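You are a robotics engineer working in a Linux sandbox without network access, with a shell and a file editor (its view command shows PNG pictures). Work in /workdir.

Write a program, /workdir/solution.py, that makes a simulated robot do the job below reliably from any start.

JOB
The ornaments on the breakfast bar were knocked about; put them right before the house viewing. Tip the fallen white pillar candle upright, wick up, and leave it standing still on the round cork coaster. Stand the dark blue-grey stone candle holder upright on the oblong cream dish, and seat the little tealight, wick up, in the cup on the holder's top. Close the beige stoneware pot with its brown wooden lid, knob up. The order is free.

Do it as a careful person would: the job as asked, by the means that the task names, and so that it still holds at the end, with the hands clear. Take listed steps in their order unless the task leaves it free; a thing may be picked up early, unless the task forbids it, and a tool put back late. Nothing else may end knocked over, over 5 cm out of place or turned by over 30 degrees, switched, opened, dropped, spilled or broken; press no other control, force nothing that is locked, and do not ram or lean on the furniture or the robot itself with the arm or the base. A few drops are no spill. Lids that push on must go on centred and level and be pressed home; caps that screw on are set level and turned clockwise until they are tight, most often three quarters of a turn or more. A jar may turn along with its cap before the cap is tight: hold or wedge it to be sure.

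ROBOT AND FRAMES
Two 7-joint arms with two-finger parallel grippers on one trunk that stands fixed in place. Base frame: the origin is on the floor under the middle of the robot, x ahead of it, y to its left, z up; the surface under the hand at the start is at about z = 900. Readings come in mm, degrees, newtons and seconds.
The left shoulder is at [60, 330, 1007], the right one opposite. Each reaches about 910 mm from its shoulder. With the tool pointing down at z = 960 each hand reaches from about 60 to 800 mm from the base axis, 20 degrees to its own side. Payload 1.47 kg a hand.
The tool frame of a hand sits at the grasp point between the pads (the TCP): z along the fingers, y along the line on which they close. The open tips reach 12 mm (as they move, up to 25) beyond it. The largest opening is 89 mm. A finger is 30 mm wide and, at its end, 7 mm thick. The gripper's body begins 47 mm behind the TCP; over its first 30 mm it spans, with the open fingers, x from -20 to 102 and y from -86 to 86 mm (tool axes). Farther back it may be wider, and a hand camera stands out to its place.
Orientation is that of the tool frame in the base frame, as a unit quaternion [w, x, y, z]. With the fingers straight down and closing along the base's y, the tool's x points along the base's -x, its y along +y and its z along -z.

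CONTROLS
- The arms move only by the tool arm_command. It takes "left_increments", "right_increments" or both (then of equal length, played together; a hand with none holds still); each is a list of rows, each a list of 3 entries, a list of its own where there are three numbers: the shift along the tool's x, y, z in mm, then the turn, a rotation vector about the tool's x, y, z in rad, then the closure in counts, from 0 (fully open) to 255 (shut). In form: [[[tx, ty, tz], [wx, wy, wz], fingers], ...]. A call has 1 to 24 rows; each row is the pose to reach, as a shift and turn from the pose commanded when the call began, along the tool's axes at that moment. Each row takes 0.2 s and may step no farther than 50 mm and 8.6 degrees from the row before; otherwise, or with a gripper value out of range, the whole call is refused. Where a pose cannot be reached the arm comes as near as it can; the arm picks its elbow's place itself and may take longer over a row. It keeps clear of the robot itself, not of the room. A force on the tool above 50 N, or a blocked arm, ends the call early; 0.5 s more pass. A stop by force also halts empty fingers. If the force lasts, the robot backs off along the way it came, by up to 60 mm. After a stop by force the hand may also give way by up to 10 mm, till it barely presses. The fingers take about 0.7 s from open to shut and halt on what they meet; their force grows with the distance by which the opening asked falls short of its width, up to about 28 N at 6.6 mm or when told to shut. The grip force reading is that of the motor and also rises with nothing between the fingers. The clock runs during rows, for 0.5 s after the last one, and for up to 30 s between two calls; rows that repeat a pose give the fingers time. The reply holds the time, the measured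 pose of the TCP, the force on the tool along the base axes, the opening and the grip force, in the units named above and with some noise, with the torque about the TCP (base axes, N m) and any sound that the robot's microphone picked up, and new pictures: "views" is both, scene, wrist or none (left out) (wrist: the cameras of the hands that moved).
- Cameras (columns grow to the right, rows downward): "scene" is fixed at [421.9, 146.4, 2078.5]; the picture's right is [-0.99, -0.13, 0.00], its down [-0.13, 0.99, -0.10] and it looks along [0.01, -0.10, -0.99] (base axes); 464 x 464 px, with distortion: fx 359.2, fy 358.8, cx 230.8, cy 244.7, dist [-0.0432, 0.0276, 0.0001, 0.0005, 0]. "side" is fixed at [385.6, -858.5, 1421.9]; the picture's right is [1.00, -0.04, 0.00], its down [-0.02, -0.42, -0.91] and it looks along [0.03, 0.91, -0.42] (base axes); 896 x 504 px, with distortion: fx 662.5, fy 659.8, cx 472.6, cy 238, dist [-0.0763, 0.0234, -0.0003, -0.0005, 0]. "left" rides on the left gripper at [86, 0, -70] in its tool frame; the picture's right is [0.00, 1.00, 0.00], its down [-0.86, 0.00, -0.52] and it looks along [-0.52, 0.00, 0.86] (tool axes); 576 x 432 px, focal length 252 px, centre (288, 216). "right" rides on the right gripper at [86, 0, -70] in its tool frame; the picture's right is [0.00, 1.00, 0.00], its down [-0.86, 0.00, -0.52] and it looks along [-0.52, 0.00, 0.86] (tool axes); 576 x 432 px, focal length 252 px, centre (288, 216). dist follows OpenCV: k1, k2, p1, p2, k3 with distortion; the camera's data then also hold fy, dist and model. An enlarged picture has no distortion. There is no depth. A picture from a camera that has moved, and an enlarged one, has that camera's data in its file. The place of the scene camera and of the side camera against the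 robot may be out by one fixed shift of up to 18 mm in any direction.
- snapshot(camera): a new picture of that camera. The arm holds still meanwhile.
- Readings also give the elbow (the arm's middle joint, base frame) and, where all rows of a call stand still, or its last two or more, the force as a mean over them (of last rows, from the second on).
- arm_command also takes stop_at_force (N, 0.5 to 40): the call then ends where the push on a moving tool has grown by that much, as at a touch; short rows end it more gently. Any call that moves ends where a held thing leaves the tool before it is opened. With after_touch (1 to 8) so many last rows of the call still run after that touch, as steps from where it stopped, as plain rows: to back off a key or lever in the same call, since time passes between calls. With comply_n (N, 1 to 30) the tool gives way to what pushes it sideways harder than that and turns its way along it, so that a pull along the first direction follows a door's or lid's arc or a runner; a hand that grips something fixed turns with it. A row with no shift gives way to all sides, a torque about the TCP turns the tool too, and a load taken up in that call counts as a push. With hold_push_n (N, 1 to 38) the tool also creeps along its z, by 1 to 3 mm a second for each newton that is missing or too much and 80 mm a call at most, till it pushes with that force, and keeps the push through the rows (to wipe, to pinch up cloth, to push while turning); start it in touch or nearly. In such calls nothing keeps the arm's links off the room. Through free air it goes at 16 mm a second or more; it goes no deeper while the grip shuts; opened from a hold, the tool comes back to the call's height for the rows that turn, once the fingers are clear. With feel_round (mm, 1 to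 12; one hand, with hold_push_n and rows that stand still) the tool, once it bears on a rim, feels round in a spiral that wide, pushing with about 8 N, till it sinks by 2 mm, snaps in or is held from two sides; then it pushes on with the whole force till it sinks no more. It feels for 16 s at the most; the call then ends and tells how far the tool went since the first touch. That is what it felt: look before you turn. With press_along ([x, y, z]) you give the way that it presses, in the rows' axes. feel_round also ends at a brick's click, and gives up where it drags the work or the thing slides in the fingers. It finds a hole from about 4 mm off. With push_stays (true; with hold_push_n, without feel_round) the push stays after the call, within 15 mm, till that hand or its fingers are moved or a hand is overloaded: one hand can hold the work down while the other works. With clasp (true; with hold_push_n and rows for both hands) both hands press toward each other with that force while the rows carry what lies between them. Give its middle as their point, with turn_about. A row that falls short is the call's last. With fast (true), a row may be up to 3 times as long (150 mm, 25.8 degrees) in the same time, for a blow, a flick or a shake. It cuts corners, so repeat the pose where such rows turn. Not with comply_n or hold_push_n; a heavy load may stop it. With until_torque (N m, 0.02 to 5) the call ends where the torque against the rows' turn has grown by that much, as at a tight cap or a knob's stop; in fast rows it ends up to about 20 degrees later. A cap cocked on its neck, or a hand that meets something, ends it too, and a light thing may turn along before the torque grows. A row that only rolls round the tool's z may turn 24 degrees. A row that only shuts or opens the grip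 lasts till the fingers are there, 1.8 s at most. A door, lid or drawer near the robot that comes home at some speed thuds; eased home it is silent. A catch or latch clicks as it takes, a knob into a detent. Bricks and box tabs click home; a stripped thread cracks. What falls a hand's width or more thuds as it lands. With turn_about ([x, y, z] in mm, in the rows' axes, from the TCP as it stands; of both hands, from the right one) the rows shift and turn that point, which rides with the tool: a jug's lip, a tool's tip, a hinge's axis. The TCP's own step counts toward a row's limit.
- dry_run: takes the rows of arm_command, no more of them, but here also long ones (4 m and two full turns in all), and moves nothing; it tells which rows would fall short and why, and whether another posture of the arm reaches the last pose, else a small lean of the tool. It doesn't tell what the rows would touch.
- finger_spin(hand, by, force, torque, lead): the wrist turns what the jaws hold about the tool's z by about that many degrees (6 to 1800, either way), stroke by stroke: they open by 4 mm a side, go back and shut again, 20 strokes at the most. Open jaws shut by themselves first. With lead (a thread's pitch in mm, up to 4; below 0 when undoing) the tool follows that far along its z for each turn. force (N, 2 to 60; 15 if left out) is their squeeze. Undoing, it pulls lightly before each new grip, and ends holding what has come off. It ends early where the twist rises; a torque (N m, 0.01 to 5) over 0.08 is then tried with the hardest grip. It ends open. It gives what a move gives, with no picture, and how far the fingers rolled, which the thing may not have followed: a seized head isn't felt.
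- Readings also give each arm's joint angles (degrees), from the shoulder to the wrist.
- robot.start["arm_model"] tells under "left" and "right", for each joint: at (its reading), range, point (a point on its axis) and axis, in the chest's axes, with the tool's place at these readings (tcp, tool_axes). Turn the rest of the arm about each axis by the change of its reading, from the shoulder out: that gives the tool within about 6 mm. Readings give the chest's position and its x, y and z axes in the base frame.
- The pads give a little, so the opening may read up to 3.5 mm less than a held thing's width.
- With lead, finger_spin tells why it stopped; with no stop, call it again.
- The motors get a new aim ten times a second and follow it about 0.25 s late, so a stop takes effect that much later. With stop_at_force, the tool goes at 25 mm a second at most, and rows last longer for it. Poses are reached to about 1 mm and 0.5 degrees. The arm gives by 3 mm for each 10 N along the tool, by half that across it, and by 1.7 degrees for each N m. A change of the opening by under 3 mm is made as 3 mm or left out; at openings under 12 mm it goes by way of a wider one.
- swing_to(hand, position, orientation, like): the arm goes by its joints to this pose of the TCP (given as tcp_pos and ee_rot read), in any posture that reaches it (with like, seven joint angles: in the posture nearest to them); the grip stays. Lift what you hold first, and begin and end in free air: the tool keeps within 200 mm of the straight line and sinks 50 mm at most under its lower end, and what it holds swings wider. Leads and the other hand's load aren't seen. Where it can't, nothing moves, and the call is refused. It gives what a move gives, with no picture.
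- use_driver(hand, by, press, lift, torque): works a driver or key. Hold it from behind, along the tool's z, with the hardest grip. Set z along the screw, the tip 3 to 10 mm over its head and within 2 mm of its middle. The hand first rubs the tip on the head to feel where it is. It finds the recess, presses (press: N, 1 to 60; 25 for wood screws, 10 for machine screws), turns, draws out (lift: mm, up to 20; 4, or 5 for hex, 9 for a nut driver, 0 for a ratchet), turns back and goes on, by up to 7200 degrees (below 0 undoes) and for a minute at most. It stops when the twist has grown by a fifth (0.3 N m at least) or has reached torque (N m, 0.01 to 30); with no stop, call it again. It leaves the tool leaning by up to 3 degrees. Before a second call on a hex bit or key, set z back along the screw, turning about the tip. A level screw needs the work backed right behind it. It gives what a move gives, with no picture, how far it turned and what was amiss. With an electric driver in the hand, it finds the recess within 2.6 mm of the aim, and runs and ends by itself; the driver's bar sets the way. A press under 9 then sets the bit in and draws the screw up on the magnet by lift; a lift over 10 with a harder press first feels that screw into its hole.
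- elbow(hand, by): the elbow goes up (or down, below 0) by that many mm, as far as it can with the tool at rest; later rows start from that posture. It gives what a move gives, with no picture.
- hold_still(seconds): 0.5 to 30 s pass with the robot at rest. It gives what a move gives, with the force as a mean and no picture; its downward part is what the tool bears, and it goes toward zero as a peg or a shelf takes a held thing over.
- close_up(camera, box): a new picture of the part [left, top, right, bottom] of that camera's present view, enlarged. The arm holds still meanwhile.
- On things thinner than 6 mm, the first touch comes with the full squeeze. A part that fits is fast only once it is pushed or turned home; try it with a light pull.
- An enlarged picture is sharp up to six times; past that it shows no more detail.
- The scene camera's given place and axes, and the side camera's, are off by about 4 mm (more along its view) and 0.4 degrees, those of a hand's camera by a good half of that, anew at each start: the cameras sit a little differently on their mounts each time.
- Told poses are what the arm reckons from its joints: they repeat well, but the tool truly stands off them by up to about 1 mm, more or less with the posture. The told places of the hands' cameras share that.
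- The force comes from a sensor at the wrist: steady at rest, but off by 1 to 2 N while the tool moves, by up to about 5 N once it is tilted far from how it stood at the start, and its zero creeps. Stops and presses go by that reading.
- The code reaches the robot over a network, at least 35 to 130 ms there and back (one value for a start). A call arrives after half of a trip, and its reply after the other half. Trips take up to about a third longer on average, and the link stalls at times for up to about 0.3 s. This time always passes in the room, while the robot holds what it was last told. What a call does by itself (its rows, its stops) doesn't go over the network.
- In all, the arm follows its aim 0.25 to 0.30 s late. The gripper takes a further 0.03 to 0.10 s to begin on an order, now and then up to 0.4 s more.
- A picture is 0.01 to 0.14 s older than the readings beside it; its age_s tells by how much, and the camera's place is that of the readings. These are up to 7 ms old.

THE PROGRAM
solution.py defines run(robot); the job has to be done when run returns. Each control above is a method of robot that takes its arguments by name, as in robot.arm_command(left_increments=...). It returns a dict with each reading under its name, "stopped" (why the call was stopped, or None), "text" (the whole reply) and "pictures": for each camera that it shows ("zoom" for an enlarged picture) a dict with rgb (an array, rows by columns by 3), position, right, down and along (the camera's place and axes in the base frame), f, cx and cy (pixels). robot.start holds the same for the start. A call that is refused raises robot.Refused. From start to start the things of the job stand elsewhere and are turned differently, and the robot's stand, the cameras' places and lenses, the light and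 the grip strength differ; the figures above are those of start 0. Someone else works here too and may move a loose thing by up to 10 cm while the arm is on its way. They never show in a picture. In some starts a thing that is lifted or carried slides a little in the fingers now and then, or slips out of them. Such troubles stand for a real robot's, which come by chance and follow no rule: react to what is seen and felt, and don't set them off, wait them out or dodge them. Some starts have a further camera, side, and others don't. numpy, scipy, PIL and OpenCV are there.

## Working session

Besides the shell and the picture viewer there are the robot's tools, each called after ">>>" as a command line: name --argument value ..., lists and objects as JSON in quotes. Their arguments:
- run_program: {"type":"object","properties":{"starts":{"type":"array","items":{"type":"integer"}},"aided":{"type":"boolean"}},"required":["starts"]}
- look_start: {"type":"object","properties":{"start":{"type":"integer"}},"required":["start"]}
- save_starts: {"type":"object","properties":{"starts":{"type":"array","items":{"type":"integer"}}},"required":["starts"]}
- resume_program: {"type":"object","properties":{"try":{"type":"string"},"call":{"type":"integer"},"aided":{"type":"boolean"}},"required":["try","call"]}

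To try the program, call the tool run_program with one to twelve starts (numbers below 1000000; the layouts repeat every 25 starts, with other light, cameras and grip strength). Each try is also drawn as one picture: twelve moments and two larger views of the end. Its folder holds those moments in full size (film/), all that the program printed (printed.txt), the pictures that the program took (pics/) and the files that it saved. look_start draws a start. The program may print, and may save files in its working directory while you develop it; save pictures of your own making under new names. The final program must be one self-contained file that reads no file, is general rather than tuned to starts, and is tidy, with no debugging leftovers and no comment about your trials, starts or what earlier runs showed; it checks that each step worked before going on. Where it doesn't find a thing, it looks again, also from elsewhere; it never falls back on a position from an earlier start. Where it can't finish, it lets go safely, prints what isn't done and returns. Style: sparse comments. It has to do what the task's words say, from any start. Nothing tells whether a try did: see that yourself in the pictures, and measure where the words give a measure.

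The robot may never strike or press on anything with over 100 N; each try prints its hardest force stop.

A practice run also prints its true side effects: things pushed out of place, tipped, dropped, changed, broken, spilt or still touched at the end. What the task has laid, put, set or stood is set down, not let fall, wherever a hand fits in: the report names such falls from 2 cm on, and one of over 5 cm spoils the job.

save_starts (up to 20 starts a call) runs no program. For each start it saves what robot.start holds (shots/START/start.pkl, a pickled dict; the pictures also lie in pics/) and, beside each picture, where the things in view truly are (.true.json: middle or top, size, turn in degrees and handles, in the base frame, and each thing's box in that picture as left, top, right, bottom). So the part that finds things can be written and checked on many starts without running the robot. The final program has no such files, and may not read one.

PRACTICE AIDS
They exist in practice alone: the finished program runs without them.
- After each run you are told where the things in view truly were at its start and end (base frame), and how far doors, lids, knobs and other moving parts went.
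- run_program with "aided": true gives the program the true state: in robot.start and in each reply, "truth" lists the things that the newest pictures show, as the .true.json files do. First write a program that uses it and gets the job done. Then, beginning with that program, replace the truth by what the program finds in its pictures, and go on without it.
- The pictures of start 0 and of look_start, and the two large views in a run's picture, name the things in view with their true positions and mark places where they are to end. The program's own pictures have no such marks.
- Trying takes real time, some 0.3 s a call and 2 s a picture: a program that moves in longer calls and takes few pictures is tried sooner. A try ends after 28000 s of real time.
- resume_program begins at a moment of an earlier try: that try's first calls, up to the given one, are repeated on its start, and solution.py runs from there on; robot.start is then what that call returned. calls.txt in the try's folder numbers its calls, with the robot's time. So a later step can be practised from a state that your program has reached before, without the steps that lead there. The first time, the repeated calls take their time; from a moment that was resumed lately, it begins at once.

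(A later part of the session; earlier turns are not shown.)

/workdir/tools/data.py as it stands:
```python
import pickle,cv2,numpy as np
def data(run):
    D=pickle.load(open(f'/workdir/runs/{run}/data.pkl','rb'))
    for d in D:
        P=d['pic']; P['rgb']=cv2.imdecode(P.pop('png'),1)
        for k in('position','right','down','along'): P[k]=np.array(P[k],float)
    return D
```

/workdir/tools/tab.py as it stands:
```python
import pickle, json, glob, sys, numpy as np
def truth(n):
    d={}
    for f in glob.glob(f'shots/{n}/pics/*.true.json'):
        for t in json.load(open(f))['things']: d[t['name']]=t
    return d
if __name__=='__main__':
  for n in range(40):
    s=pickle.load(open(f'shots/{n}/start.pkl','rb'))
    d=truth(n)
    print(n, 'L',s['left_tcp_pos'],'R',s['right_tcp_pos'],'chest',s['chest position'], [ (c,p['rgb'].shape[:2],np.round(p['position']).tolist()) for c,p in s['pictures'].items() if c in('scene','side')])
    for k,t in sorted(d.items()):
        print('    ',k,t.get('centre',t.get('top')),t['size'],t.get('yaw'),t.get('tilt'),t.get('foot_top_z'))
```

```bash
cd /workdir && cat src/d_plan.py src/e_hand.py
```

```text
@dataclass
class Style:
    """How a thing is held: widths, points on its axis, how far up the pads they lie, and the cost of each tilt."""
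    width: float
    opening: float
    levels: tuple
    inset: float
    tilts: dict
    withdraw: float = 0.0


STANDING = {
    "tealight": Style(38, 54, (9.5,), 0, {0: 0, 8: 0.5, -8: 0.5, 16: 1.2, -16: 1.2, 24: 2.5, -24: 2.5}),
    "lid": Style(18, 36, (19.5,), 0, {0: 0, 9: 0.4, -9: 0.4, 17: 1.2, -17: 1.2}),
    "holder": Style(65, 82, (102,), 10, {15: 0.8, 35: 0.1, 45: 0, 55: 0, 65: 0.2}, withdraw=90),
    "candle": Style(67, 88, (92,), 12, {0: 0, 25: 0, 45: 0.1, 60: 0.2}),
}
LYING = {
    "candle": Style(67, 88, (76, 85), 12, {18: 0.5, 25: 0.2, 32: 0.05, 40: 0, 48: 0.1}),
    "holder": Style(65, 86, (92,), 10, {25: 0.2, 35: 0, 45: 0}),
}
STAND_OFF = 70.0
OVERHEAD = 1230.0
# Tool poses to look from, as x, y, z, yaw and tilt for the left hand; the right hand mirrors them.
HOME = (385, 430, 1280, 180, 0)
INNER_POSTS = [(385, 130, 1280, 180, 0)]
FURTHER_POSTS = [[(540, 200, 1260, 0, 31)], [(400, 60, 1260, -90, 20), (450, 300, 1260, 90, 20)]]
MARGINS = (22.0, 55.0, 95.0, 150.0)
# Costs from here on mean a collision or a pose out of reach.
TOO_COSTLY = 9.0


def style_of(thing):
    return (STANDING if thing.upright else LYING)[thing.name]


def grasps(thing):
    """Candidate tool poses on the thing, and how awkward each is."""
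    style, rows = style_of(thing), []
    if thing.upright:
        count = 8 if thing.name == "holder" else 24
        turns = [(bearing(thing.R[:, 0]) + k * 2 * np.pi / count, 1, 0) for k in range(count)]
    else:
        slope = np.arcsin(thing.axis[2])
        turns = [(bearing(thing.axis), -1, slope), (bearing(-thing.axis), 1, -slope)]
    for (yaw, sign, slope), (tilt, effort), level in product(turns, style.tilts.items(), style.levels):
        R = aim(yaw, sign * np.radians(tilt) + slope)
        low_corner = 0 if style.inset else np.clip(tilt * 0.8, -7, 7)
        p = thing.at(level) + (style.inset - fingertip(style.width)) * R[:, 2] + low_corner * R[:, 0]
        rows.append((p, R, effort))
    return [np.array(column) for column in zip(*rows)]


class Route:
    """Ways to carry a thing from tool poses (p, R) to its goal: low, and round or over what stands between."""

    def __init__(self, world, thing, goal, p, R, turn, margin, withdraw):
        self.world, self.thing, self.R, self.turn, self.margin = world, thing, R, turn, margin
        self.tipping = turning(thing.axis, goal.axis)
        self.sweep = norm(thing.spheres()[:, :2] - thing.middle[:2]).max() + 40
        self.offset = p - thing.middle
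        self.start = np.broadcast_to(thing.middle, p.shape)
        self.clear = self.start - withdraw * unit(R[..., 2] * FLAT)
        self.end = np.broadcast_to(goal.middle, p.shape)
        self.bow = self.detour(thing.middle, goal.middle)

    def floor(self, places):
        level = np.full(places.shape[:-1], TABLE)
        for other in self.world.besides(self.thing.name):
            gap = other.distance(places * FLAT + UP * other.middle[2]) - self.sweep
            level = np.maximum(level, other.top + 20 - 1.5 * np.maximum(gap, 0))
        return level

    def detour(self, start, end):
        sizes = np.array([0, 0.12, -0.12, 0.24, -0.24, 0.36, -0.36])
        bows, k = scaled(sizes, np.cross(UP, end - start)), np.linspace(0, 1, 21)
        places = (start + scaled(k, end - start) + scaled(np.sin(np.pi * k), bows[:, None])) * FLAT
        crowded = np.maximum(self.sweep + 30 - self.world.clutter(places + UP * (TABLE + 60)), 0)
        off_bar = np.maximum(min(start[0], end[0], 350) - places[..., 0], 0)
        rise = np.maximum(self.floor(places) - TABLE - MARGINS[0], 0)
        return bows[((rise + 4 * crowded + 20 * off_bar).mean(1) + 30 * np.abs(sizes)).argmin()]

    def stage(self, middle, progress):
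        Q = rot(scaled(self.turn * progress, UP)) @ rot(self.tipping * progress)
        return middle + apply(Q, self.offset), Q @ self.R, middle, Q

    def above(self, place, progress):
        level = np.maximum(self.floor(place), TABLE + self.margin) + self.thing.height / 2
        return self.stage(place * FLAT + scaled(level, UP), progress)

    def lift(self):
        return [self.above(self.start, 0), self.above(self.clear, 0)]

    def travel(self):
        count = int(max(8, np.max(norm(self.end - self.clear)) / 30))
        return [self.above(self.clear + (self.end - self.clear) * k + np.sin(np.pi * k) * self.bow, k)
                for k in np.arange(1, count + 1) / count]

    def landing(self):
        return self.stage(self.end, 1)


class Planner:
    def __init__(self, world, arm):
        self.world, self.arm = world, arm

    def risk(self, q, opening, skip=(), fingers=True):
        points, axes, p, R = self.arm.forward(q)
        tool = tool_spheres(opening)
        if not fingers:
            tool = tool[tool[:, 2] < fingertip(opening) - 10]
        hand = self.world.nearness(p[:, None] + tool[:, :3] @ inverse(R), tool[:, 3:], skip)
        links = self.world.nearness(*arm_spheres(points, axes))
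        return 5 * np.maximum(hand, links) + self.arm.strain(q, points[:, 3])

    def step(self, q, p, R, *context, **options):
        moved, miss = self.arm.follow(q, p, R, 4)
        jump = np.maximum(np.abs(moved - q).max(1) - 0.6, 0)
        return moved, self.risk(moved, *context, **options) + np.maximum(miss - 2, 0) + 5 * jump

    def reach(self, p, R, opening):
        """Postures for tool poses: which pose each is for, its joints and its cost."""
        swivels = np.radians([-50, -15, 20])
        which = np.repeat(np.arange(len(p)), len(swivels))
        q, miss = self.arm.postures(p[which], R[which], np.tile(swivels, len(p)))
        return which, q, self.risk(q, opening) + np.maximum(miss - 2, 0)

    def ascent(self, q, p, R, home):
        """The posture in free air overhead that has the safest straight way down and swing home."""
        backs = np.array([90.0, 0, 170, -80])
        ends = p * FLAT + UP * max(OVERHEAD, p[2]) - scaled(backs, unit((p - self.arm.shoulder) * FLAT))
        q, cost = np.tile(q, (len(ends), 1)), np.arange(len(ends)) * 0.2
        for k in np.linspace(0.125, 1, 8):
            q, risk = self.step(q, p + (ends - p) * k, R, WIDE_OPEN)
            cost = cost + risk
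        for k in np.linspace(0.1, 0.9, 9):
            cost = cost + self.risk(q + (home - q) * k, WIDE_OPEN) / 3
        return q[cost.argmin()], ends[cost.argmin()]

    def carry(self, thing, goal, onto, q, p, R, style, withdraw):
        """The cheapest route for each grasp: its cost, turn and margin."""
        turns, margins = np.array(list(product(np.radians(np.arange(-180, 181, 22.5)), MARGINS))).T
        n, m = len(q), len(turns)
        q, p, R = (np.repeat(a, m, 0) for a in (q, p, R))
        turns, margins = np.tile(turns, n), np.tile(margins, n)
        route = Route(self.world, thing, goal, p, R, turns, margins, withdraw)
        load = thing.spheres()
        cost = np.zeros(len(q))
        for index, (p, R, middle, Q) in enumerate(route.lift() + route.travel()):
            q, risk = self.step(q, p, R, style.width, [thing.name])
            if index:
                centres = middle[:, None] + (load[:, :3] - thing.middle) @ inverse(Q)
                risk += 5 * self.world.nearness(centres, load[:, 3:], [thing.name])
            cost = np.maximum(cost, risk)
        p, R = route.landing()[:2]
        for back in (0, STAND_OFF):
            q, risk = self.step(q, p - back * R[..., 2], R, style.width + 12, [thing.name, onto], fingers=False)
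            cost = np.maximum(cost, risk)
        cost += 0.08 * np.abs(turns) + margins / 150
        best = np.arange(n) * m + cost.reshape(n, m).argmin(1)
        return cost[best], turns[best], margins[best]

    def pick(self, thing, goal, onto):
        """The cheapest grasp that also gets the thing to its goal: cost, number and stand-off posture."""
        style = style_of(thing)
        p, R, effort = grasps(thing)
        which, q, cost = self.reach(p, R, style.opening)
        p, R, effort = p[which], R[which], effort[which]
        back, risk = self.step(q, p - STAND_OFF * R[..., 2], R, style.opening)
        cost = np.maximum(cost, risk) + effort
        if cost.min() > 2 * TOO_COSTLY:
            return cost.min(), None, None
        order = np.argsort(cost)
        order = order[cost[order] < cost.min() + 4]
        order = order[np.unique(np.round(np.linspace(0, 1, 14) ** 2 * (len(order) - 1)).astype(int))]
        total = cost[order] + self.carry(thing, goal, onto, q[order], p[order], R[order], style, style.withdraw)[0]
        best = order[total.argmin()]
        return total.min(), which[best], back[best]


class Setback(Exception):
    """A step did not go as planned."""


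class Link:
    """The robot and its newest readings."""

    def __init__(self, robot):
        self.robot, self.readings = robot, dict(robot.start)

    def call(self, control, **arguments):
        try:
            reply = getattr(self.robot, control)(**arguments)
        except self.robot.Refused as refusal:
            raise Setback(f"{control} was refused: {refusal}")
        self.readings.update(reply)
        return reply


class Hand:
    def __init__(self, link, side, world):
        self.link, self.side, self.closure = link, side, 0
        self.arm = Kinematics(link.readings["arm_model"][side], link.readings["chest position"])
        self.planner = Planner(world, self.arm)
        self.mount, self.bar_tone = CAMERA_PLACE, None
        self.load = self.style = None
        self.home, _ = self.post(*HOME)

    def reading(self, name):
        return np.array(self.link.readings[f"{self.side}_{name}"], float)

    @property
    def p(self):
        return self.reading("tcp_pos")

    @property
    def R(self):
        return Rotation.from_quat(np.roll(self.reading("ee_rot"), -1)).as_matrix()

    @property
    def q(self):
        return np.radians(self.reading("joint angles"))

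    @property
    def width(self):
        return float(self.reading("grip_width"))

    @property
    def held(self):
        return Thing(self.load.name, self.p + self.R @ self.load.foot, self.R @ self.load.R)

    def hold(self, thing):
        self.load = Thing(thing.name, (thing.foot - self.p) @ self.R, self.R.T @ thing.R)

    def shot(self):
        picture = self.link.call("snapshot", camera=self.side)["pictures"][self.side]
        return picture, self.p, self.R, self.width

    def look(self, shot=None):
        return View(*(shot or self.shot()), self.mount, self.bar_tone)

    def zoom(self, view, point, span):
        """An enlarged view, span mm high, of a point in the present view."""
        pixel = view.project(point)
        half = np.array([4 / 3, 1]) * span * view.f / norm(point - view.eye) / 2
        middle = np.clip([pixel.real, pixel.imag], half, view.free.shape[::-1] - half)
        box = np.r_[middle - half, middle + half].round().astype(int).tolist()
        picture = self.link.call("close_up", camera=self.side, box=box)["pictures"]["zoom"]
        return self.look((picture, self.p, self.R, self.width))

    def calibrate(self):
        shots = [self.shot()]
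        self.go_home()
        shots.append(self.shot())
        self.mount = camera_mount([shot[0] for shot in shots])
        self.bar_tone = np.median(np.concatenate([self.look(shot).bar_tones() for shot in shots]), 0)

    def play(self, poses, **options):
        p, R = self.p, self.R
        rows = [[((a - p) @ R).tolist(), rotvec(R.T @ b).tolist(), self.closure] for a, b in poses]
        return self.link.call("arm_command", **{f"{self.side}_increments": rows}, **options)["stopped"]

    def move(self, poses, pace=30.0, **options):
        """Passes through tool poses, easing in and out; gives the reason if it was stopped."""
        places, axes = (np.array(column) for column in zip((self.p, self.R), *(pose[:2] for pose in poses)))
        turns = rotvec(axes[1:] @ inverse(axes[:-1]))
        marks = np.r_[0, np.cumsum(np.maximum(norm(np.diff(places, axis=0)) / pace, norm(turns) / 0.125) + 1e-6)]
        speeds = np.r_[0.5, np.ones(int(marks[-1])), 0.5]
        at = np.cumsum(speeds) / speeds.sum() * marks[-1]
        legs = np.clip(np.searchsorted(marks, at) - 1, 0, len(turns) - 1)
        parts = (at - marks[legs]) / np.diff(marks)[legs]
        rows = [(places[i] + (places[i + 1] - places[i]) * k, rot(turns[i] * k) @ axes[i]) for i, k in zip(legs, parts)]
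        rows.append(rows[-1])
        size = int(np.ceil(len(rows) / np.ceil(len(rows) / 20)))
        for first in range(0, len(rows), size):
            stopped = self.play(rows[first:first + size], **options)
            if stopped:
                return stopped
        return None

    def go(self, poses, **options):
        stopped = self.move(poses, **options)
        if stopped:
            raise Setback(stopped)
        if norm(self.p - poses[-1][0]) > 6:
            raise Setback(f"the {self.side} arm fell short")

    def fingers(self, opening):
        self.closure = int(np.clip(round((89.5 - opening) / 0.3535), 0, 255))
        self.play([(self.p, self.R)] * 3)

    def swing(self, q):
        _, _, p, R = self.arm.forward(q[None])
        orientation = np.roll(Rotation.from_matrix(R[0]).as_quat(), 1)
        reply = self.link.call("swing_to", hand=self.side, position=p[0].tolist(),
                               orientation=orientation.tolist(), like=np.degrees(q).tolist())
        if reply["stopped"]:
            raise Setback(reply["stopped"])

    def post(self, x, y, z, yaw, tilt):
        """The posture for a place to look from, and its cost."""
        side = np.sign(self.arm.shoulder[1])
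        _, q, cost = self.planner.reach(np.array([[x, side * y, z]]), aim(*np.radians([[side * yaw], [tilt]])), WIDE_OPEN)
        return q[cost.argmin()], cost.min()

    def go_home(self):
        if self.p[2] < OVERHEAD - 10:
            _, overhead = self.planner.ascent(self.q, self.p, self.R, self.home)
            self.go([(overhead, self.R)])
        if self.closure:
            self.fingers(90)
        if np.abs(self.q - self.home).max() > 0.1:
            self.swing(self.home)
```

```bash
cd /workdir && cat src/f_job.py dev/spy.py dev/only_survey.py tools/lab.py
```

```text
class Job:
    def __init__(self, robot):
        self.link, self.world = Link(robot), World()
        self.hands = [Hand(self.link, side, self.world) for side in ("left", "right")]
        self.wick_known = False
        self.ghosts = []
        self.tries = dict.fromkeys(GOALS, 0)

    def tour(self, posts):
        views = []
        for hand in self.hands:
            for q, cost in (hand.post(*post) for post in posts):
                if cost < TOO_COSTLY:
                    hand.swing(q)
                    views.append(hand.look())
            hand.go_home()
        return views

    def find(self, name, views, area=WORK_AREA):
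        stackable = name in GOALS and GOALS[name].onto in self.world.things
        hunches = [self.world.goal(name)] if stackable else []
        for mark, thing in search(name, views, self.world.besides(name), area, hunches):
            if mark > SEEN and not any(ghost.name == name and norm(ghost.middle - thing.middle) < 15 for ghost in self.ghosts):
                self.world.things[name] = thing
                return mark
        return 0

    def survey(self):
        """Looks whether all is where it was, and seeks from further places whatever is not."""
        for hand in self.hands:
            hand.go_home()
        known, views = self.world.things, [hand.look() for hand in self.hands]
        if len(confirmed(known, views)) < len(PARTS):
            views += self.tour(INNER_POSTS)
            self.world.clutter = clutter(views, [])
            for posts in FURTHER_POSTS:
                views += self.tour(posts)
                self.world.things = confirmed(known, views)
                self.wick_known &= "candle" in self.world.things
                marks = [self.find(name, views) for name in PARTS if name not in self.world.things]
                self.world.clutter = clutter(views, self.world.besides())
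                if all(mark > SEEN + 0.08 for mark in marks):
                    break
        if "candle" in self.world.things and not self.wick_known:
            self.find_wick()

    def find_wick(self):
        """Turns the candle's pose end for end if need be, so that its axis points to the wick."""
        candle, verdict = self.world.things["candle"], 0
        for hand in self.hands:
            view = hand.look()
            sign = np.sign((view.eye - candle.middle) @ candle.axis)
            end = candle if sign > 0 else candle.reversed()
            close = hand.zoom(view, end.at(end.height), 130)
            verdict += sign * wick_mark(fit(end, [close], [4, 4, 4, 0, 0, 0], 6), close)
        self.world.things["candle"] = candle if verdict > 0 else candle.reversed()
        self.wick_known = True

    def inspect(self, hand, name, slack=None):
        """Looks whether the thing still is where it was, and refines its pose."""
        thing, others, view = self.world.things[name], self.world.besides(name), hand.look()
        posed = settle(thing, [view], others) if slack is None else fit(thing, [view], slack, 5, others)
        if rating(posed, [view], others) < (SEEN if slack is None else SEEN / 2) or norm(posed.middle - thing.middle) > 12:
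            raise Setback(f"the {name} is not where it was seen")
        self.world.things[name] = posed
        return posed

    def choose(self, thing, goal, onto):
        plans = [(*hand.planner.pick(thing, goal, onto), hand) for hand in self.hands]
        return min(plans, key=lambda plan: plan[0])

    def take(self, hand, name, number, q):
        def grasp(thing):
            p, R, _ = (column[number] for column in grasps(thing))
            return p, R

        thing = self.world.things[name]
        style = hand.style = style_of(thing)
        p, R = grasp(thing)
        hand.swing(hand.planner.ascent(q, p - STAND_OFF * R[:, 2], R, hand.q)[0])
        hand.fingers(style.opening)
        hand.go([(p - STAND_OFF * R[:, 2], R)], stop_at_force=4)
        try:
            p, R = grasp(self.inspect(hand, name))
            hand.go([(p - 0.7 * STAND_OFF * R[:, 2], R), (p, R)], stop_at_force=4)
            thing = self.inspect(hand, name, [3, 3, 0.3, 0, 0, 0])
            if norm(grasp(thing)[0] - p) > 4:
                raise Setback(f"the {name} has shifted")
            hand.fingers(style.width - 12)
            if abs(hand.width - style.width) > 5:
                raise Setback(f"the fingers did not close on the {name}")
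        except Setback:
            self.let_go(hand)
            raise
        across = hand.R[:, 1]
        thing = thing.moved(-((thing.at(style.levels[0]) - hand.p) @ across) * across)
        hand.hold(thing.moved(0, rot(turning(thing.axis, unit(thing.axis - (thing.axis @ across) * across))), hand.p))

    def check_load(self, hand):
        view = hand.look()
        mark, thing = in_grip(hand.held, view, hand.p, hand.R, hand.width)
        if hand.width < hand.style.width - 8:
            raise Setback(f"the {thing.name} has left the fingers")
        if mark > SEEN / 2:
            hand.hold(thing)
        return view

    def check_target(self, hand, view, onto):
        target, others = self.world.things[onto], [hand.held, *self.world.besides(onto, hand.load.name)]
        if view.share_in_sight(target, others) < 0.3:
            return
        posed = settle(target, [view], others)
        if rating(posed, [view], others) > SEEN:
            self.world.things[onto] = posed

    def route(self, hand, goal, onto, withdraw=0):
        thing = hand.held
        cost, turn, margin = hand.planner.carry(thing, goal, onto, hand.q[None], hand.p[None], hand.R[None], hand.style, withdraw)
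        return cost[0], Route(self.world, thing, goal, hand.p, hand.R, turn[0], margin[0], withdraw)

    def carry(self, hand, goal, onto):
        """Brings the load over its goal, looking at both on the way; gives the tool's pose for landing."""
        for _ in range(8):
            view = self.check_load(hand)
            if onto:
                self.check_target(hand, view, onto)
                goal = self.world.goal(hand.load.name)
            cost, route = self.route(hand, goal, onto)
            if cost > TOO_COSTLY:
                raise Setback(f"there is no safe way to set the {goal.name} down there")
            away = norm((hand.held.middle - goal.middle) * FLAT)
            if away < 8 and norm(route.tipping) < 0.1 and not route.turn:
                return route.landing()[:2]
            stages = route.travel()
            hand.go(route.lift()[:1] + (stages[:-3] if away > 200 else stages))
        raise Setback(f"the {goal.name} does not stay put in the fingers")

    def aligned(self, hand, goal):
        thing = hand.held
        Q = rot(turning(thing.axis, goal.axis))
        return goal.foot + Q @ (hand.p - thing.foot), Q @ hand.R

    def set_down(self, hand, goal, onto):
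        name = goal.name
        clearance = 24 if name == "tealight" else 11
        for _ in range(4):
            p, R = self.carry(hand, goal, onto)
            hand.go([(p * FLAT + UP * hand.p[2], R)])
            hand.go([(p + UP * clearance, R)], stop_at_force=4)
            view = self.check_load(hand)
            if onto:
                self.check_target(hand, view, onto)
                goal = self.world.goal(name)
            p, R = self.aligned(hand, goal)
            if norm(p + UP * clearance - hand.p) < 10:
                hand.go([(p + UP * clearance, R)], pace=5)
                touched = hand.move([(p - UP * 12, R)], pace=2, stop_at_force=3)
                self.check_load(hand)
                early = hand.held.foot[2] - goal.foot[2]
                if touched and early < clearance / 2 and norm(turning(hand.held.axis, goal.axis)) < 0.12:
                    return
            hand.go([(hand.p + UP * 20, hand.R)])
        raise Setback(f"the {name} does not come to rest")

    def let_go(self, hand):
        hand.load = None
        hand.fingers(hand.style.opening)
        hand.move([(hand.p - STAND_OFF * hand.R[:, 2], hand.R)], pace=20)

    def check_placed(self, hand, thing, onto):
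        view = hand.look()
        thing = fit(settle(thing, [view], []), [view], [3, 3, 3, 0.06, 0.06, 0.05], 3)
        if rating(thing, [view]) > SEEN:
            self.world.things[thing.name] = thing

    def transfer(self, name):
        thing, goal, onto = self.world.things[name], self.world.goal(name), GOALS[name].onto
        cost, number, q, hand = self.choose(thing, goal, onto)
        if cost > 2 * TOO_COSTLY:
            raise Setback(f"there is no safe way to move the {name}")
        self.take(hand, name, number, q)
        try:
            hand.go(self.route(hand, goal, onto, hand.style.withdraw)[1].lift(), pace=20)
            self.set_down(hand, goal, onto)
            thing = hand.held
        finally:
            self.let_go(hand)
        self.check_placed(hand, thing, onto)

    def undone(self):
        return [name for name in GOALS if not self.world.in_place(name)]

    def ready(self, name):
        onto = GOALS[name].onto
        return (name in self.world.things and onto in self.world.things and onto not in self.undone()
                and self.tries[name] < 6)

    def run(self):
        for hand in self.hands:
            hand.calibrate()
        while True:
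            self.survey()
            steps = [name for name in self.undone() if self.ready(name)]
            if not steps:
                break
            name = min(steps, key=lambda step: self.tries[step] // 2)
            self.tries[name] += 1
            try:
                self.transfer(name)
            except Setback as setback:
                print(f"Setback with the {name}: {setback}")
        print("Not done: " + ", ".join(self.undone()) if self.undone() else "All is in place.")


def run(robot):
    Job(robot).run()


# ---- development logging only: reads the truth for the log, never feeds it to the job
import pickle, time, functools, traceback
np.set_printoptions(precision=1, suppress=True, linewidth=200)
_log = open('log.txt', 'w'); _print = print
def print(*a): _log.write(' '.join(map(str, a)) + '\n'); _log.flush()
NAMES = {'pillar candle':'candle','coaster':'coaster','stone candle holder':'holder','butter dish':'dish','tealight':'tealight','wooden lid':'lid','stoneware pot':'pot'}
MID = dict(candle=59.5, coaster=3, holder=62, dish=8, tealight=8, lid=16, pot=37)
TRUE, DATA, STACK, JOB = {}, [], [], []
def err(th):
    t = TRUE.get(th.name)
    return f"{th.name} {th.at(MID[th.name])} lean {th.lean:.1f}" + (f" ERR {th.at(MID[th.name]) - t['centre']} true tilt {t['tilt']}" if t else '')
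_call = Link.call
def call(self, control, **a):
    r = _call(self, control, **a)
    for t in r.get('truth') or []:
        if t['name'] in NAMES: TRUE[NAMES[t['name']]] = t
    if control in ('snapshot', 'close_up'):
        h = [h for h in JOB[0].hands if h.side == a['camera']][0]
        P = dict(r['pictures'][h.side if control == 'snapshot' else 'zoom']); P['png'] = cv2.imencode('.png', P.pop('rgb'))[1]
        with open('data2.pkl', 'ab') as f:
            pickle.dump(dict(n=len(DATA), tag='/'.join(STACK), zoom=control == 'close_up', side=h.side, p=h.p, R=h.R, q=h.q, width=h.width, pic=P, truth=dict(TRUE), mount=h.mount, bar=h.bar_tone,
                load=h.load and (h.load.name, h.load.foot, h.load.R), things={k: (t.foot, t.R) for k, t in JOB[0].world.things.items()}), f)
        DATA.append(0)
    elif r.get('stopped') or a.get('feel_round'):
        side = 'left' if 'left_increments' in a or a.get('hand') == 'left' else 'right'
        print('      stop:', (r['stopped'] or '').split(': ')[-1][:40], r[side + '_tcp_pos'], 'F', r[side + '_force'], 'w', r[side + '_grip_width'], r['text'][:400].replace('\n', ' ') if a.get('feel_round') else '')
    return r
Link.call = call
def spy(owner, name, show):
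    f = getattr(owner, name) if owner else globals()[name]
    @functools.wraps(f)
    def g(*a, **k):
        STACK.append(name); t0 = time.process_time()
        try: r = f(*a, **k)
        finally: STACK.pop()
        s = show(r, *a)
        if s: print('  ' * len(STACK) + f"{name}#{len(DATA) - 1} t={JOB[0].link.readings['t']:.0f} c={time.process_time() - t0:.0f}", s)
        return r
    setattr(owner, name, g) if owner else globals().__setitem__(name, g)
_rating = rating; LAST = [0]
def rating(*a):
    LAST[0] = r = _rating(*a)
    if STACK and STACK[-1] == 'confirmed': CONF.append(f'{a[0].name[:4]} {r:.2f}/{norm(a[0].middle - JOB[0].world.things.get(a[0].name, a[0]).middle):.0f}')
    if STACK and STACK[-1] == 'inspect': print(f'      rating {r:.2f}', err(a[0]))
    return r
CONF = []
def _conf(r, *a):
    s = ' '.join(CONF); CONF.clear(); LAST[0] = 0; return s
spy(None, 'confirmed', _conf)
spy(None, 'search', lambda r, n, *a: ' '.join(f'{m:.2f}' + ('' if norm(t.middle - r[0][1].middle) < 15 else '*') for m, t in r) + ' ' + (err(r[0][1]) if r else n))
spy(None, 'wick_mark', lambda r, t, v: f'{r:.1f} axis {t.axis} facing {unit(v.eye - t.at(t.height)) @ t.axis:.2f}')
spy(Job, 'find_wick', lambda r, j: err(j.world.things['candle']) + f" axis {j.world.things['candle'].axis}")
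spy(Job, 'choose', lambda r, j, t, *a: f"== {t.name} {r[3].side} cost {r[0]:.1f} " + ('' if r[1] is None else 'yaw %.0f tilt %.0f' % (np.degrees(bearing(grasps(t)[1][r[1]][:, 0])), np.degrees(np.arcsin(grasps(t)[1][r[1]][2, 0])))))
spy(Job, 'inspect', lambda r, *a: '')
spy(Job, 'take', lambda r, j, h, *a: f'width {h.width} ' + err(h.held))
spy(None, 'in_grip', lambda r, t, *a: f'{r[0]:.2f} moved {norm(r[1].middle - t.middle):.1f} ' + err(r[1]))
spy(Job, 'check_target', lambda r, j, h, v, o: f"{LAST[0]:.2f} sight {v.share_in_sight(j.world.things[o], [h.held]):.2f} " + err(j.world.things[o]))
spy(Job, 'route', lambda r, *a: f'cost {r[0]:.1f} turn {np.degrees(r[1].turn):.0f} margin {r[1].margin} bow {norm(r[1].bow):.0f}')
spy(Job, 'set_down', lambda r, j, h, g, o: f'off {h.held.foot - (j.world.goal(g.name) if o else g).foot}')
spy(Job, 'check_placed', lambda r, j, h, t, o: f'{LAST[0]:.2f} in place {j.world.in_place(t.name)} ' + err(j.world.things[t.name]))
spy(Job, 'tour', lambda *a: '')
spy(Job, 'survey', lambda r, j: 'undone ' + ' '.join(j.undone()))
_init = Job.__init__
def init(self, robot):
    JOB.append(self); _init(self, robot)
Job.__init__ = init
_run = run
def run(robot):
    try: _run(robot)
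    except Exception:
        print(traceback.format_exc()); _print(traceback.format_exc()[-600:])
    _print(open('log.txt').read().strip().split('\n')[-1], 'setbacks', open('log.txt').read().count('Setback'))

def _only(self):
    for hand in self.hands: hand.calibrate()
    self.survey()
    for hand in self.hands:
        for post in INNER_POSTS + FURTHER_POSTS[0]:
            hand.swing(hand.post(*post)[0]); view = hand.look() if 0 else View(dict(rgb=np.zeros((432,576,3),np.uint8),f=252.1,cx=288,cy=216),hand.p,hand.R,88.8,hand.mount)
            c = self.world.things['candle']; end = c if (view.eye - c.middle) @ c.axis > 0 else c.reversed()
            hand.zoom(view, end.at(end.height), 110)
            if post[0] > 500: hand.zoom(view, self.world.things['tealight'].at(15), 80)
        hand.go_home()
    print('end')
Job.run = _only
import sys,glob,pickle,time,json
sys.path.insert(0,'/workdir/tools')
from data import data
from mont import mont
exec(''.join(open(f).read() for f in sorted(glob.glob('/workdir/src/[a-f]_*.py'))))
np.set_printoptions(precision=2,suppress=True,linewidth=200)
def true_thing(n,t,ax=None):
    tilt=np.radians(t['tilt']); ax=heading(np.radians(89.))*np.sin(tilt)+UP*np.cos(tilt) if ax is None else ax
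    th=Thing(n,np.array(t['centre'],float),rot(turning(UP,ax))@rot(UP*np.radians(t['yaw']-(22 if n=='holder' else 0))))
    th.foot=th.foot-ax*dict(candle=59.5,coaster=3,holder=62,dish=8,tealight=8.5,lid=16,pot=37.5)[n]
    if n in('pot','tealight'): th.foot[2]+=.5
    return th
def view_of(d,mount=None):
    v=View(d['pic'],d['p'],d['R'],d['width'],CAMERA_PLACE if mount is None else mount); v.rgb=d['pic']['rgb']; v.d=d; return v
def draw(v,things,s=2,others=(),box=None,im=None):
    im=cv2.resize((255*(v.rgb[:,:,::-1]/255.)**.75).astype('uint8') if im is None else im,None,fx=s,fy=s,interpolation=cv2.INTER_CUBIC)
    for th in things:
        P,n,l,seen=v.outline(th,[o for o in others if o.name!=th.name]); px=v.project(P)
        for z,k in zip(px,seen):
            if abs(z)<3000: cv2.circle(im,(int((z.real+.5)*s),int((z.imag+.5)*s)),1,(0,255,0) if k else (0,0,255),-1)
    if box is not None: im=im[box[1]*s:box[3]*s,box[0]*s:box[2]*s]
    return im

from tab import truth
NAMES={'pillar candle':'candle','coaster':'coaster','stone candle holder':'holder','butter dish':'dish','tealight':'tealight','wooden lid':'lid','stoneware pot':'pot'}
def start_views(n):
    s=pickle.load(open(f'/workdir/shots/{n}/start.pkl','rb')); T={NAMES[k]:t for k,t in truth(n).items() if k in NAMES}
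    return [dict(tag='start',side=side,p=np.array(s[side+'_tcp_pos']),R=Rotation.from_quat(np.roll(s[side+'_ee_rot'],-1)).as_matrix(),width=88.8,held=None,pic=s['pictures'][side],truth=T) for side in('left','right')]
def tabletone(v):
    px=v.project(grid(*WORK_AREA,8).reshape(-1,3)+UP*TABLE); ok=sample(v.free,px)>.99
    return np.median(sample(v.tone,px[ok]),0)
def prepared(D,tag='survey'):
    out={}
    for side in('left','right'):
        S=[d for d in D if d['tag']==tag and d['side']==side]; m=camera_mount([d['pic'] for d in S])
        out[side]=(m,np.mean([tabletone(view_of(d,m)) for d in S],0))
    V=[]
    for d in D:
        v=view_of(d,out[d['side']][0]); v.bar_tone=out[d['side']][1]; V.append(v)
    return V
def data2(run):
    D=[]
    with open(f'/workdir/runs/{run}/data2.pkl','rb') as f:
        while True:
            try: D.append(pickle.load(f))
            except EOFError: break
    cal={d['side']:(d['mount'],d['bar']) for d in D if d['bar'] is not None}
    for d in D:
        d['pic']['rgb']=cv2.imdecode(d['pic'].pop('png'),1); d['mount'],d['bar']=cal[d['side']]
    return D
def V2(d):
    v=View(d['pic'],d['p'],d['R'],d['width'],d['mount'],d['bar']); v.rgb=d['pic']['rgb']; v.d=d; return v
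def things_of(d): return {k:Thing(k,*t) for k,t in d['things'].items()}
def bgr(d): return (255*(d['pic']['rgb'][:,:,::-1]/255.)**.75).astype('uint8')
```

```bash
cd /workdir && cut -c1-170 runs/012_start1/log.txt | head -90; ls runs | tail -15
```

```text
  search#3 t=42 c=6 0.67 0.66 0.55 0.55 0.44* 0.39* 0.37* candle [608.3  -0.  932.3] lean 89.7 ERR [ 1.3  1.  -1.7] true tilt 90
  search#3 t=42 c=2 0.76 0.76 0.76 0.39 0.37 0.34* 0.30* dish [357.7 -94.4 908.1] lean 0.0 ERR [ 0.7 -0.4  0.1] true tilt 0
  search#3 t=42 c=2 0.50 0.49 0.48 0.48 0.48 0.47 0.47 0.00* holder [ 687.1 -371.   961.7] lean 0.0 ERR [ 3.1  1.  -0.3] true tilt 0
  search#3 t=42 c=1 0.47 0.37 0.26 0.20* 0.14* 0.13* 0.11* pot [314.2 425.9 937.2] lean 0.0 ERR [-0.8 -1.1  0.2] true tilt 0
  search#3 t=42 c=1 0.61 0.61 0.20* 0.18* 0.15* 0.15* 0.14* coaster [516.7 287.7 903.2] lean 0.0 ERR [0.7 0.7 0.2] true tilt 0
  search#3 t=42 c=1 0.46 0.24* 0.22* 0.18* 0.17* 0.16* 0.15* 0.10* lid [ 552.6 -134.8  915.7] lean 0.0 ERR [ 2.6  0.2 -0.3] true tilt 0
  search#3 t=42 c=1 0.57 0.20* 0.20* 0.19* 0.15* 0.14* 0.06* 0.00* tealight [446.3  23.8 907.7] lean 0.0 ERR [ 0.3 -0.2 -0.3] true tilt 0
    wick_mark#5 t=42 c=0 2.6 axis [-0.  1.  0.] facing 0.59
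    wick_mark#7 t=42 c=0 0.8 axis [ 0. -1. -0.] facing 0.58
  find_wick#7 t=42 c=0 candle [608.3  -0.  932.3] lean 89.7 ERR [ 1.3  1.  -1.7] true tilt 90 axis [-0.  1.  0.]
survey#7 t=42 c=14 undone candle lid holder tealight
choose#7 t=42 c=0 == candle left cost 0.5 yaw -90 tilt 32
      rating 0.71 candle [607.5  -0.7 933.7] lean 89.6 ERR [ 0.5  0.3 -0.3] true tilt 90
      rating 0.57 candle [607.7  -0.9 933.2] lean 89.6 ERR [ 0.7  0.1 -0.8] true tilt 90
take#9 t=80 c=0 width 65.3 candle [607.8  -0.9 933.2] lean 89.6 ERR [ 0.8  1.1 -0.8] true tilt 90
route#9 t=80 c=0 cost 0.4 turn 0 margin 55.0 bow 0
  in_grip#10 t=82 c=0 0.65 moved 1.0 candle [ 608.    -1.7 1009.8] lean 90.8 ERR [-0.   0.3 -1.2] true tilt 90
  check_target#10 t=82 c=0 0.13 sight 0.00 coaster [516.7 287.7 903.2] lean 0.0 ERR [0.7 0.7 0.2] true tilt 0
  route#10 t=82 c=0 cost 0.4 turn 0 margin 55.0 bow 0
  in_grip#11 t=85 c=0 0.58 moved 0.2 candle [ 544.8  201.6 1014.2] lean 27.4 ERR [ 0.8  1.6 -0.8] true tilt 27
  check_target#11 t=85 c=0 0.05 sight 0.00 coaster [516.7 287.7 903.2] lean 0.0 ERR [0.7 0.7 0.2] true tilt 0
  route#11 t=85 c=0 cost 0.4 turn 0 margin 55.0 bow 0
  in_grip#12 t=88 c=0 0.56 moved 1.1 candle [ 516.8  287.3 1013.6] lean 0.7 ERR [0.8 2.3 0.6] true tilt 1
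  check_target#12 t=88 c=0 0.03 sight 0.20 coaster [516.7 287.7 903.2] lean 0.0 ERR [0.7 0.7 0.2] true tilt 0
  route#12 t=88 c=0 cost 0.3 turn 0 margin 22.0 bow 0
  in_grip#13 t=91 c=0 0.58 moved 0.2 candle [516.8 288.5 976.9] lean 0.7 ERR [ 0.8  1.5 -0.1] true tilt 2
  check_target#13 t=91 c=0 0.43 sight 0.32 coaster [516.7 288.1 903.5] lean 0.0 ERR [0.7 1.1 0.5] true tilt 0
      stop: stopped in row 8 (left hand): the force on the tool changed by as much as was asked; the commanded pose now lies on the row's line, as far along as the tool g
  in_grip#14 t=95 c=0 0.53 moved 0.2 candle [516.9 287.4 966.3] lean 0.4 ERR [-0.1  2.4  0.3] true tilt 1
set_down#14 t=95 c=1 off [-0.1 -1.   0.3]
check_placed#15 t=99 c=0 0.55 in place True candle [517.1 286.5 965.7] lean 1.2 ERR [0.1 0.5 0.7] true tilt 0
  confirmed#19 t=135 c=1 cand 0.64/1 dish 0.75/0 hold 0.50/0 pot 0.46/0 coas 0.43/1 lid 0.45/0 teal 0.56/1
survey#19 t=135 c=1 undone lid holder tealight
choose#19 t=135 c=1 == lid left cost 1.5 yaw -60 tilt 9
      rating 0.58 lid [ 550.5 -135.1  915.7] lean 0.0 ERR [ 0.5 -0.1 -0.3] true tilt 0
      rating 0.42 lid [ 550.6 -135.4  915.6] lean 0.0 ERR [ 0.6 -0.4 -0.4] true tilt 0
take#21 t=161 c=0 width 18.8 lid [ 550.8 -135.3  915.6] lean 0.0 ERR [ 0.8 -1.3 -0.4] true tilt 0
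route#21 t=161 c=0 cost 0.3 turn 0 margin 22.0 bow 73
  in_grip#22 t=162 c=0 0.54 moved 0.5 lid [ 550.8 -135.4  937.8] lean 0.1 ERR [-0.2 -0.4 -0.2] true tilt 0
  check_target#22 t=162 c=0 0.54 sight 0.00 pot [314.2 425.9 937.2] lean 0.0 ERR [-0.8 -1.1  0.2] true tilt 0
  route#22 t=162 c=0 cost 0.3 turn 0 margin 22.0 bow 73
  in_grip#23 t=168 c=0 0.43 moved 0.5 lid [ 320.2  329.  1009.7] lean 0.4 ERR [ 0.2  0.  -1.3] true tilt 0
  check_target#23 t=168 c=0 0.43 sight 0.21 pot [314.2 425.9 937.2] lean 0.0 ERR [-0.8 -1.1  0.2] true tilt 0
  route#23 t=168 c=0 cost 0.3 turn 0 margin 22.0 bow 0
  in_grip#24 t=170 c=0 0.49 moved 0.2 lid [ 313.9  425.7 1008.3] lean 0.2 ERR [ 0.9 -0.3 -0.7] true tilt 0
  check_target#24 t=170 c=0 0.52 sight 0.32 pot [315.5 426.8 937.2] lean 0.0 ERR [ 0.5 -0.2  0.2] true tilt 0
  route#24 t=170 c=0 cost 0.3 turn 0 margin 22.0 bow 0
  in_grip#25 t=173 c=0 0.51 moved 0.2 lid [315.  425.8 997.4] lean 0.2 ERR [ 0.  -0.2 -1.6] true tilt 1
  check_target#25 t=173 c=0 0.51 sight 0.22 pot [315.5 426.8 937.2] lean 0.0 ERR [ 0.5 -0.2  0.2] true tilt 0
      stop: stopped in row 10 (left hand): the force on the tool changed by as much as was asked; the commanded pose now lies on the row's line, as far along as the tool 
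  in_grip#26 t=177 c=0 0.54 moved 0.1 lid [315.7 427.4 984.8] lean 0.3 ERR [ 0.7 -0.6 -1.2] true tilt 0
set_down#26 t=177 c=1 off [ 0.2  0.7 -1.4]
check_placed#27 t=181 c=0 0.57 in place True lid [315.8 427.5 985.1] lean 0.8 ERR [ 0.8 -0.5 -0.9] true tilt 0
  confirmed#31 t=217 c=1 cand 0.62/1 dish 0.76/0 hold 0.49/0 pot 0.38/1 coas 0.44/2 lid 0.55/1 teal 0.57/1
survey#31 t=217 c=1 undone holder tealight
choose#31 t=217 c=1 == holder right cost 0.4 yaw 47 tilt 45
      rating 0.58 holder [ 685.2 -371.4  961.8] lean 0.0 ERR [ 1.2  0.6 -0.2] true tilt 0
      stop: stopped in row 3 (right hand): the force on the tool changed by as much as was asked; the commanded pose now lies on the row's line, as far along as the tool 
Setback with the holder: stopped in row 3 (right hand): the force on the tool changed by as much as was asked; the commanded pose now lies on the row's line, as far along
  confirmed#36 t=276 c=1 cand 0.65/1 dish 0.76/1 hold 0.50/2 pot 0.39/2 coas 0.47/1 lid 0.56/1 teal 0.59/1
survey#36 t=276 c=1 undone holder tealight
choose#36 t=276 c=1 == holder right cost 0.4 yaw 45 tilt 55
      rating 0.58 holder [ 685.1 -371.5  961.8] lean 0.0 ERR [ 1.1  0.5 -0.2] true tilt 0
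      stop: stopped in row 3 (right hand): the force on the tool changed by as much as was asked; the commanded pose now lies on the row's line, as far along as the tool 
Setback with the holder: stopped in row 3 (right hand): the force on the tool changed by as much as was asked; the commanded pose now lies on the row's line, as far along
  confirmed#41 t=336 c=1 cand 0.64/2 dish 0.76/0 hold 0.50/2 pot 0.36/2 coas 0.46/1 lid 0.56/2 teal 0.57/0
survey#41 t=336 c=1 undone holder tealight
choose#41 t=336 c=1 == holder right cost 0.4 yaw 45 tilt 55
      rating 0.57 holder [ 685.3 -371.6  961.8] lean 0.0 ERR [ 1.3  0.4 -0.2] true tilt 0
      stop: stopped in row 4 (right hand): the force on the tool changed by as much as was asked; the commanded pose now lies on the row's line, as far along as the tool 
Setback with the holder: stopped in row 4 (right hand): the force on the tool changed by as much as was asked; the commanded pose now lies on the row's line, as far along
  confirmed#46 t=396 c=1 cand 0.64/1 dish 0.77/0 hold 0.51/1 pot 0.38/1 coas 0.44/2 lid 0.57/1 teal 0.56/1
survey#46 t=396 c=1 undone holder tealight
choose#46 t=396 c=1 == holder right cost 0.4 yaw 45 tilt 55
      rating 0.59 holder [ 685.1 -371.3  961.7] lean 0.0 ERR [ 1.1  0.7 -0.3] true tilt 0
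      stop: stopped in row 4 (right hand): the force on the tool changed by as much as was asked; the commanded pose now lies on the row's line, as far along as the tool 
Setback with the holder: stopped in row 4 (right hand): the force on the tool changed by as much as was asked; the commanded pose now lies on the row's line, as far along
  confirmed#51 t=457 c=1 cand 0.64/2 dish 0.77/0 hold 0.50/2 pot 0.37/2 coas 0.45/1 lid 0.55/1 teal 0.58/1
survey#51 t=457 c=1 undone holder tealight
choose#51 t=457 c=1 == holder right cost 0.4 yaw 45 tilt 55
      rating 0.58 holder [ 685.4 -371.5  961.7] lean 0.0 ERR [ 1.4  0.5 -0.3] true tilt 0
      stop: stopped in row 4 (right hand): the force on the tool changed by as much as was asked; the commanded pose now lies on the row's line, as far along as the tool 
Setback with the holder: stopped in row 4 (right hand): the force on the tool changed by as much as was asked; the commanded pose now lies on the row's line, as far along
  confirmed#56 t=517 c=1 cand 0.64/1 dish 0.75/0 hold 0.50/2 pot 0.36/2 coas 0.46/1 lid 0.56/1 teal 0.56/0
survey#56 t=517 c=1 undone holder tealight
choose#56 t=517 c=1 == holder right cost 0.4 yaw 45 tilt 55
      rating 0.58 holder [ 685.3 -371.4  961.7] lean 0.0 ERR [ 1.3  0.6 -0.3] true tilt 0
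      stop: stopped in row 5 (right hand): the force on the tool changed by as much as was asked; the commanded pose now lies on the row's line, as far along as the tool 
Setback with the holder: stopped in row 5 (right hand): the force on the tool changed by as much as was asked; the commanded pose now lies on the row's line, as far along
  confirmed#61 t=578 c=1 cand 0.64/1 dish 0.75/0 hold 0.50/2 pot 0.38/2 coas 0.45/2 lid 0.55/2 teal 0.56/1
011_start3
012_start1
012_start2
013_start11
013_start13
013_start16
013_start17
013_start18
013_start21
013_start22
013_start23
013_start24
013_start3
013_start30
013_start6
```

View /workdir/start0/pics/000_side.png

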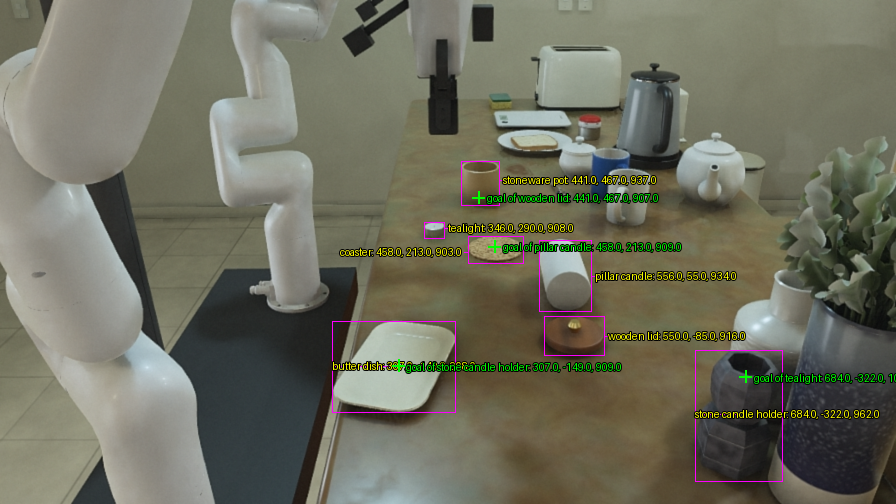

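```bash
cd /workdir && cat dev/t17.py dev/t16.py; grep -n "feel_round" -r dev/*.py | head
```

```text
exec(open('/workdir/tools/lab.py').read())
ims=[]
for a in sys.argv[1:]:
    for d in data2(a):
        if d['zoom']: ims.append(bgr(d)[:,72:504])
mont(ims,8,'dev/m1.png',.5)
exec(open('/workdir/tools/lab.py').read())
s=pickle.load(open('shots/0/start.pkl','rb'))
def fake(h):
    L=[((84,82),63,0,130),((84,82),30,130,176),((74,-59),51,0,226),((66,-48),85,226,378),((36,652),42,0,95),((46,792),42,0,95)]
    def f(P):
        g=[]
        for o,r,a,b in L:
            out=norm(P[...,:2]-h[:2]-o)-r; over=np.maximum(900+a-P[...,2],P[...,2]-900-b)
            g.append(np.hypot(np.maximum(out,0),np.maximum(over,0))+np.minimum(np.maximum(out,over),0))
        return np.min(g,0)
    return f
for a in sys.argv[1:]:
    D=data2(a); V=[V2(d) for d in D if not d['zoom'] and d['tag'] in('survey','survey/tour')][:6]; W=World(); W.things=things_of([d for d in D if 'wick' in d['tag']][0])
    W.clutter=clutter(V,W.besides()); F=fake(W.things['holder'].foot.copy()); P=[Planner(W,Kinematics(s['arm_model'][k],s['chest position'])) for k in('left','right')]; out=[]
    if W.things['candle'].axis[1]<0: W.things['candle']=W.things['candle'].reversed()
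    for n in GOALS:
        th=W.things[n]; r=[(*p.pick(th,W.goal(n),GOALS[n].onto),k) for k,p in enumerate(P)]; c,i,q,k=min(r,key=lambda a:a[0])
        p,R,_=(x[i] for x in grasps(th)); S=tool_spheres(style_of(th).opening)
        gap=min((F(p-b*R[:,2]+S[:,:3]@R.T)-S[:,3]).min() for b in(0,20,40,70))
        out.append(f"{n[:3]} {'LR'[k]} {c:.1f} y{np.degrees(bearing(R[:,0])):.0f} t{np.degrees(np.arcsin(R[2,0])):.0f} gap {gap:.0f}"); W.things[n]=W.goal(n)
    print(a[-7:],' | '.join(out))
dev/spy.py:26:    elif r.get('stopped') or a.get('feel_round'):
dev/spy.py:28:        print('      stop:', (r['stopped'] or '').split(': ')[-1][:40], r[side + '_tcp_pos'], 'F', r[side + '_force'], 'w', r[side + '_grip_width'], r['text'][:400].replace('\n', ' ') if a.get('feel_round') else '')
```

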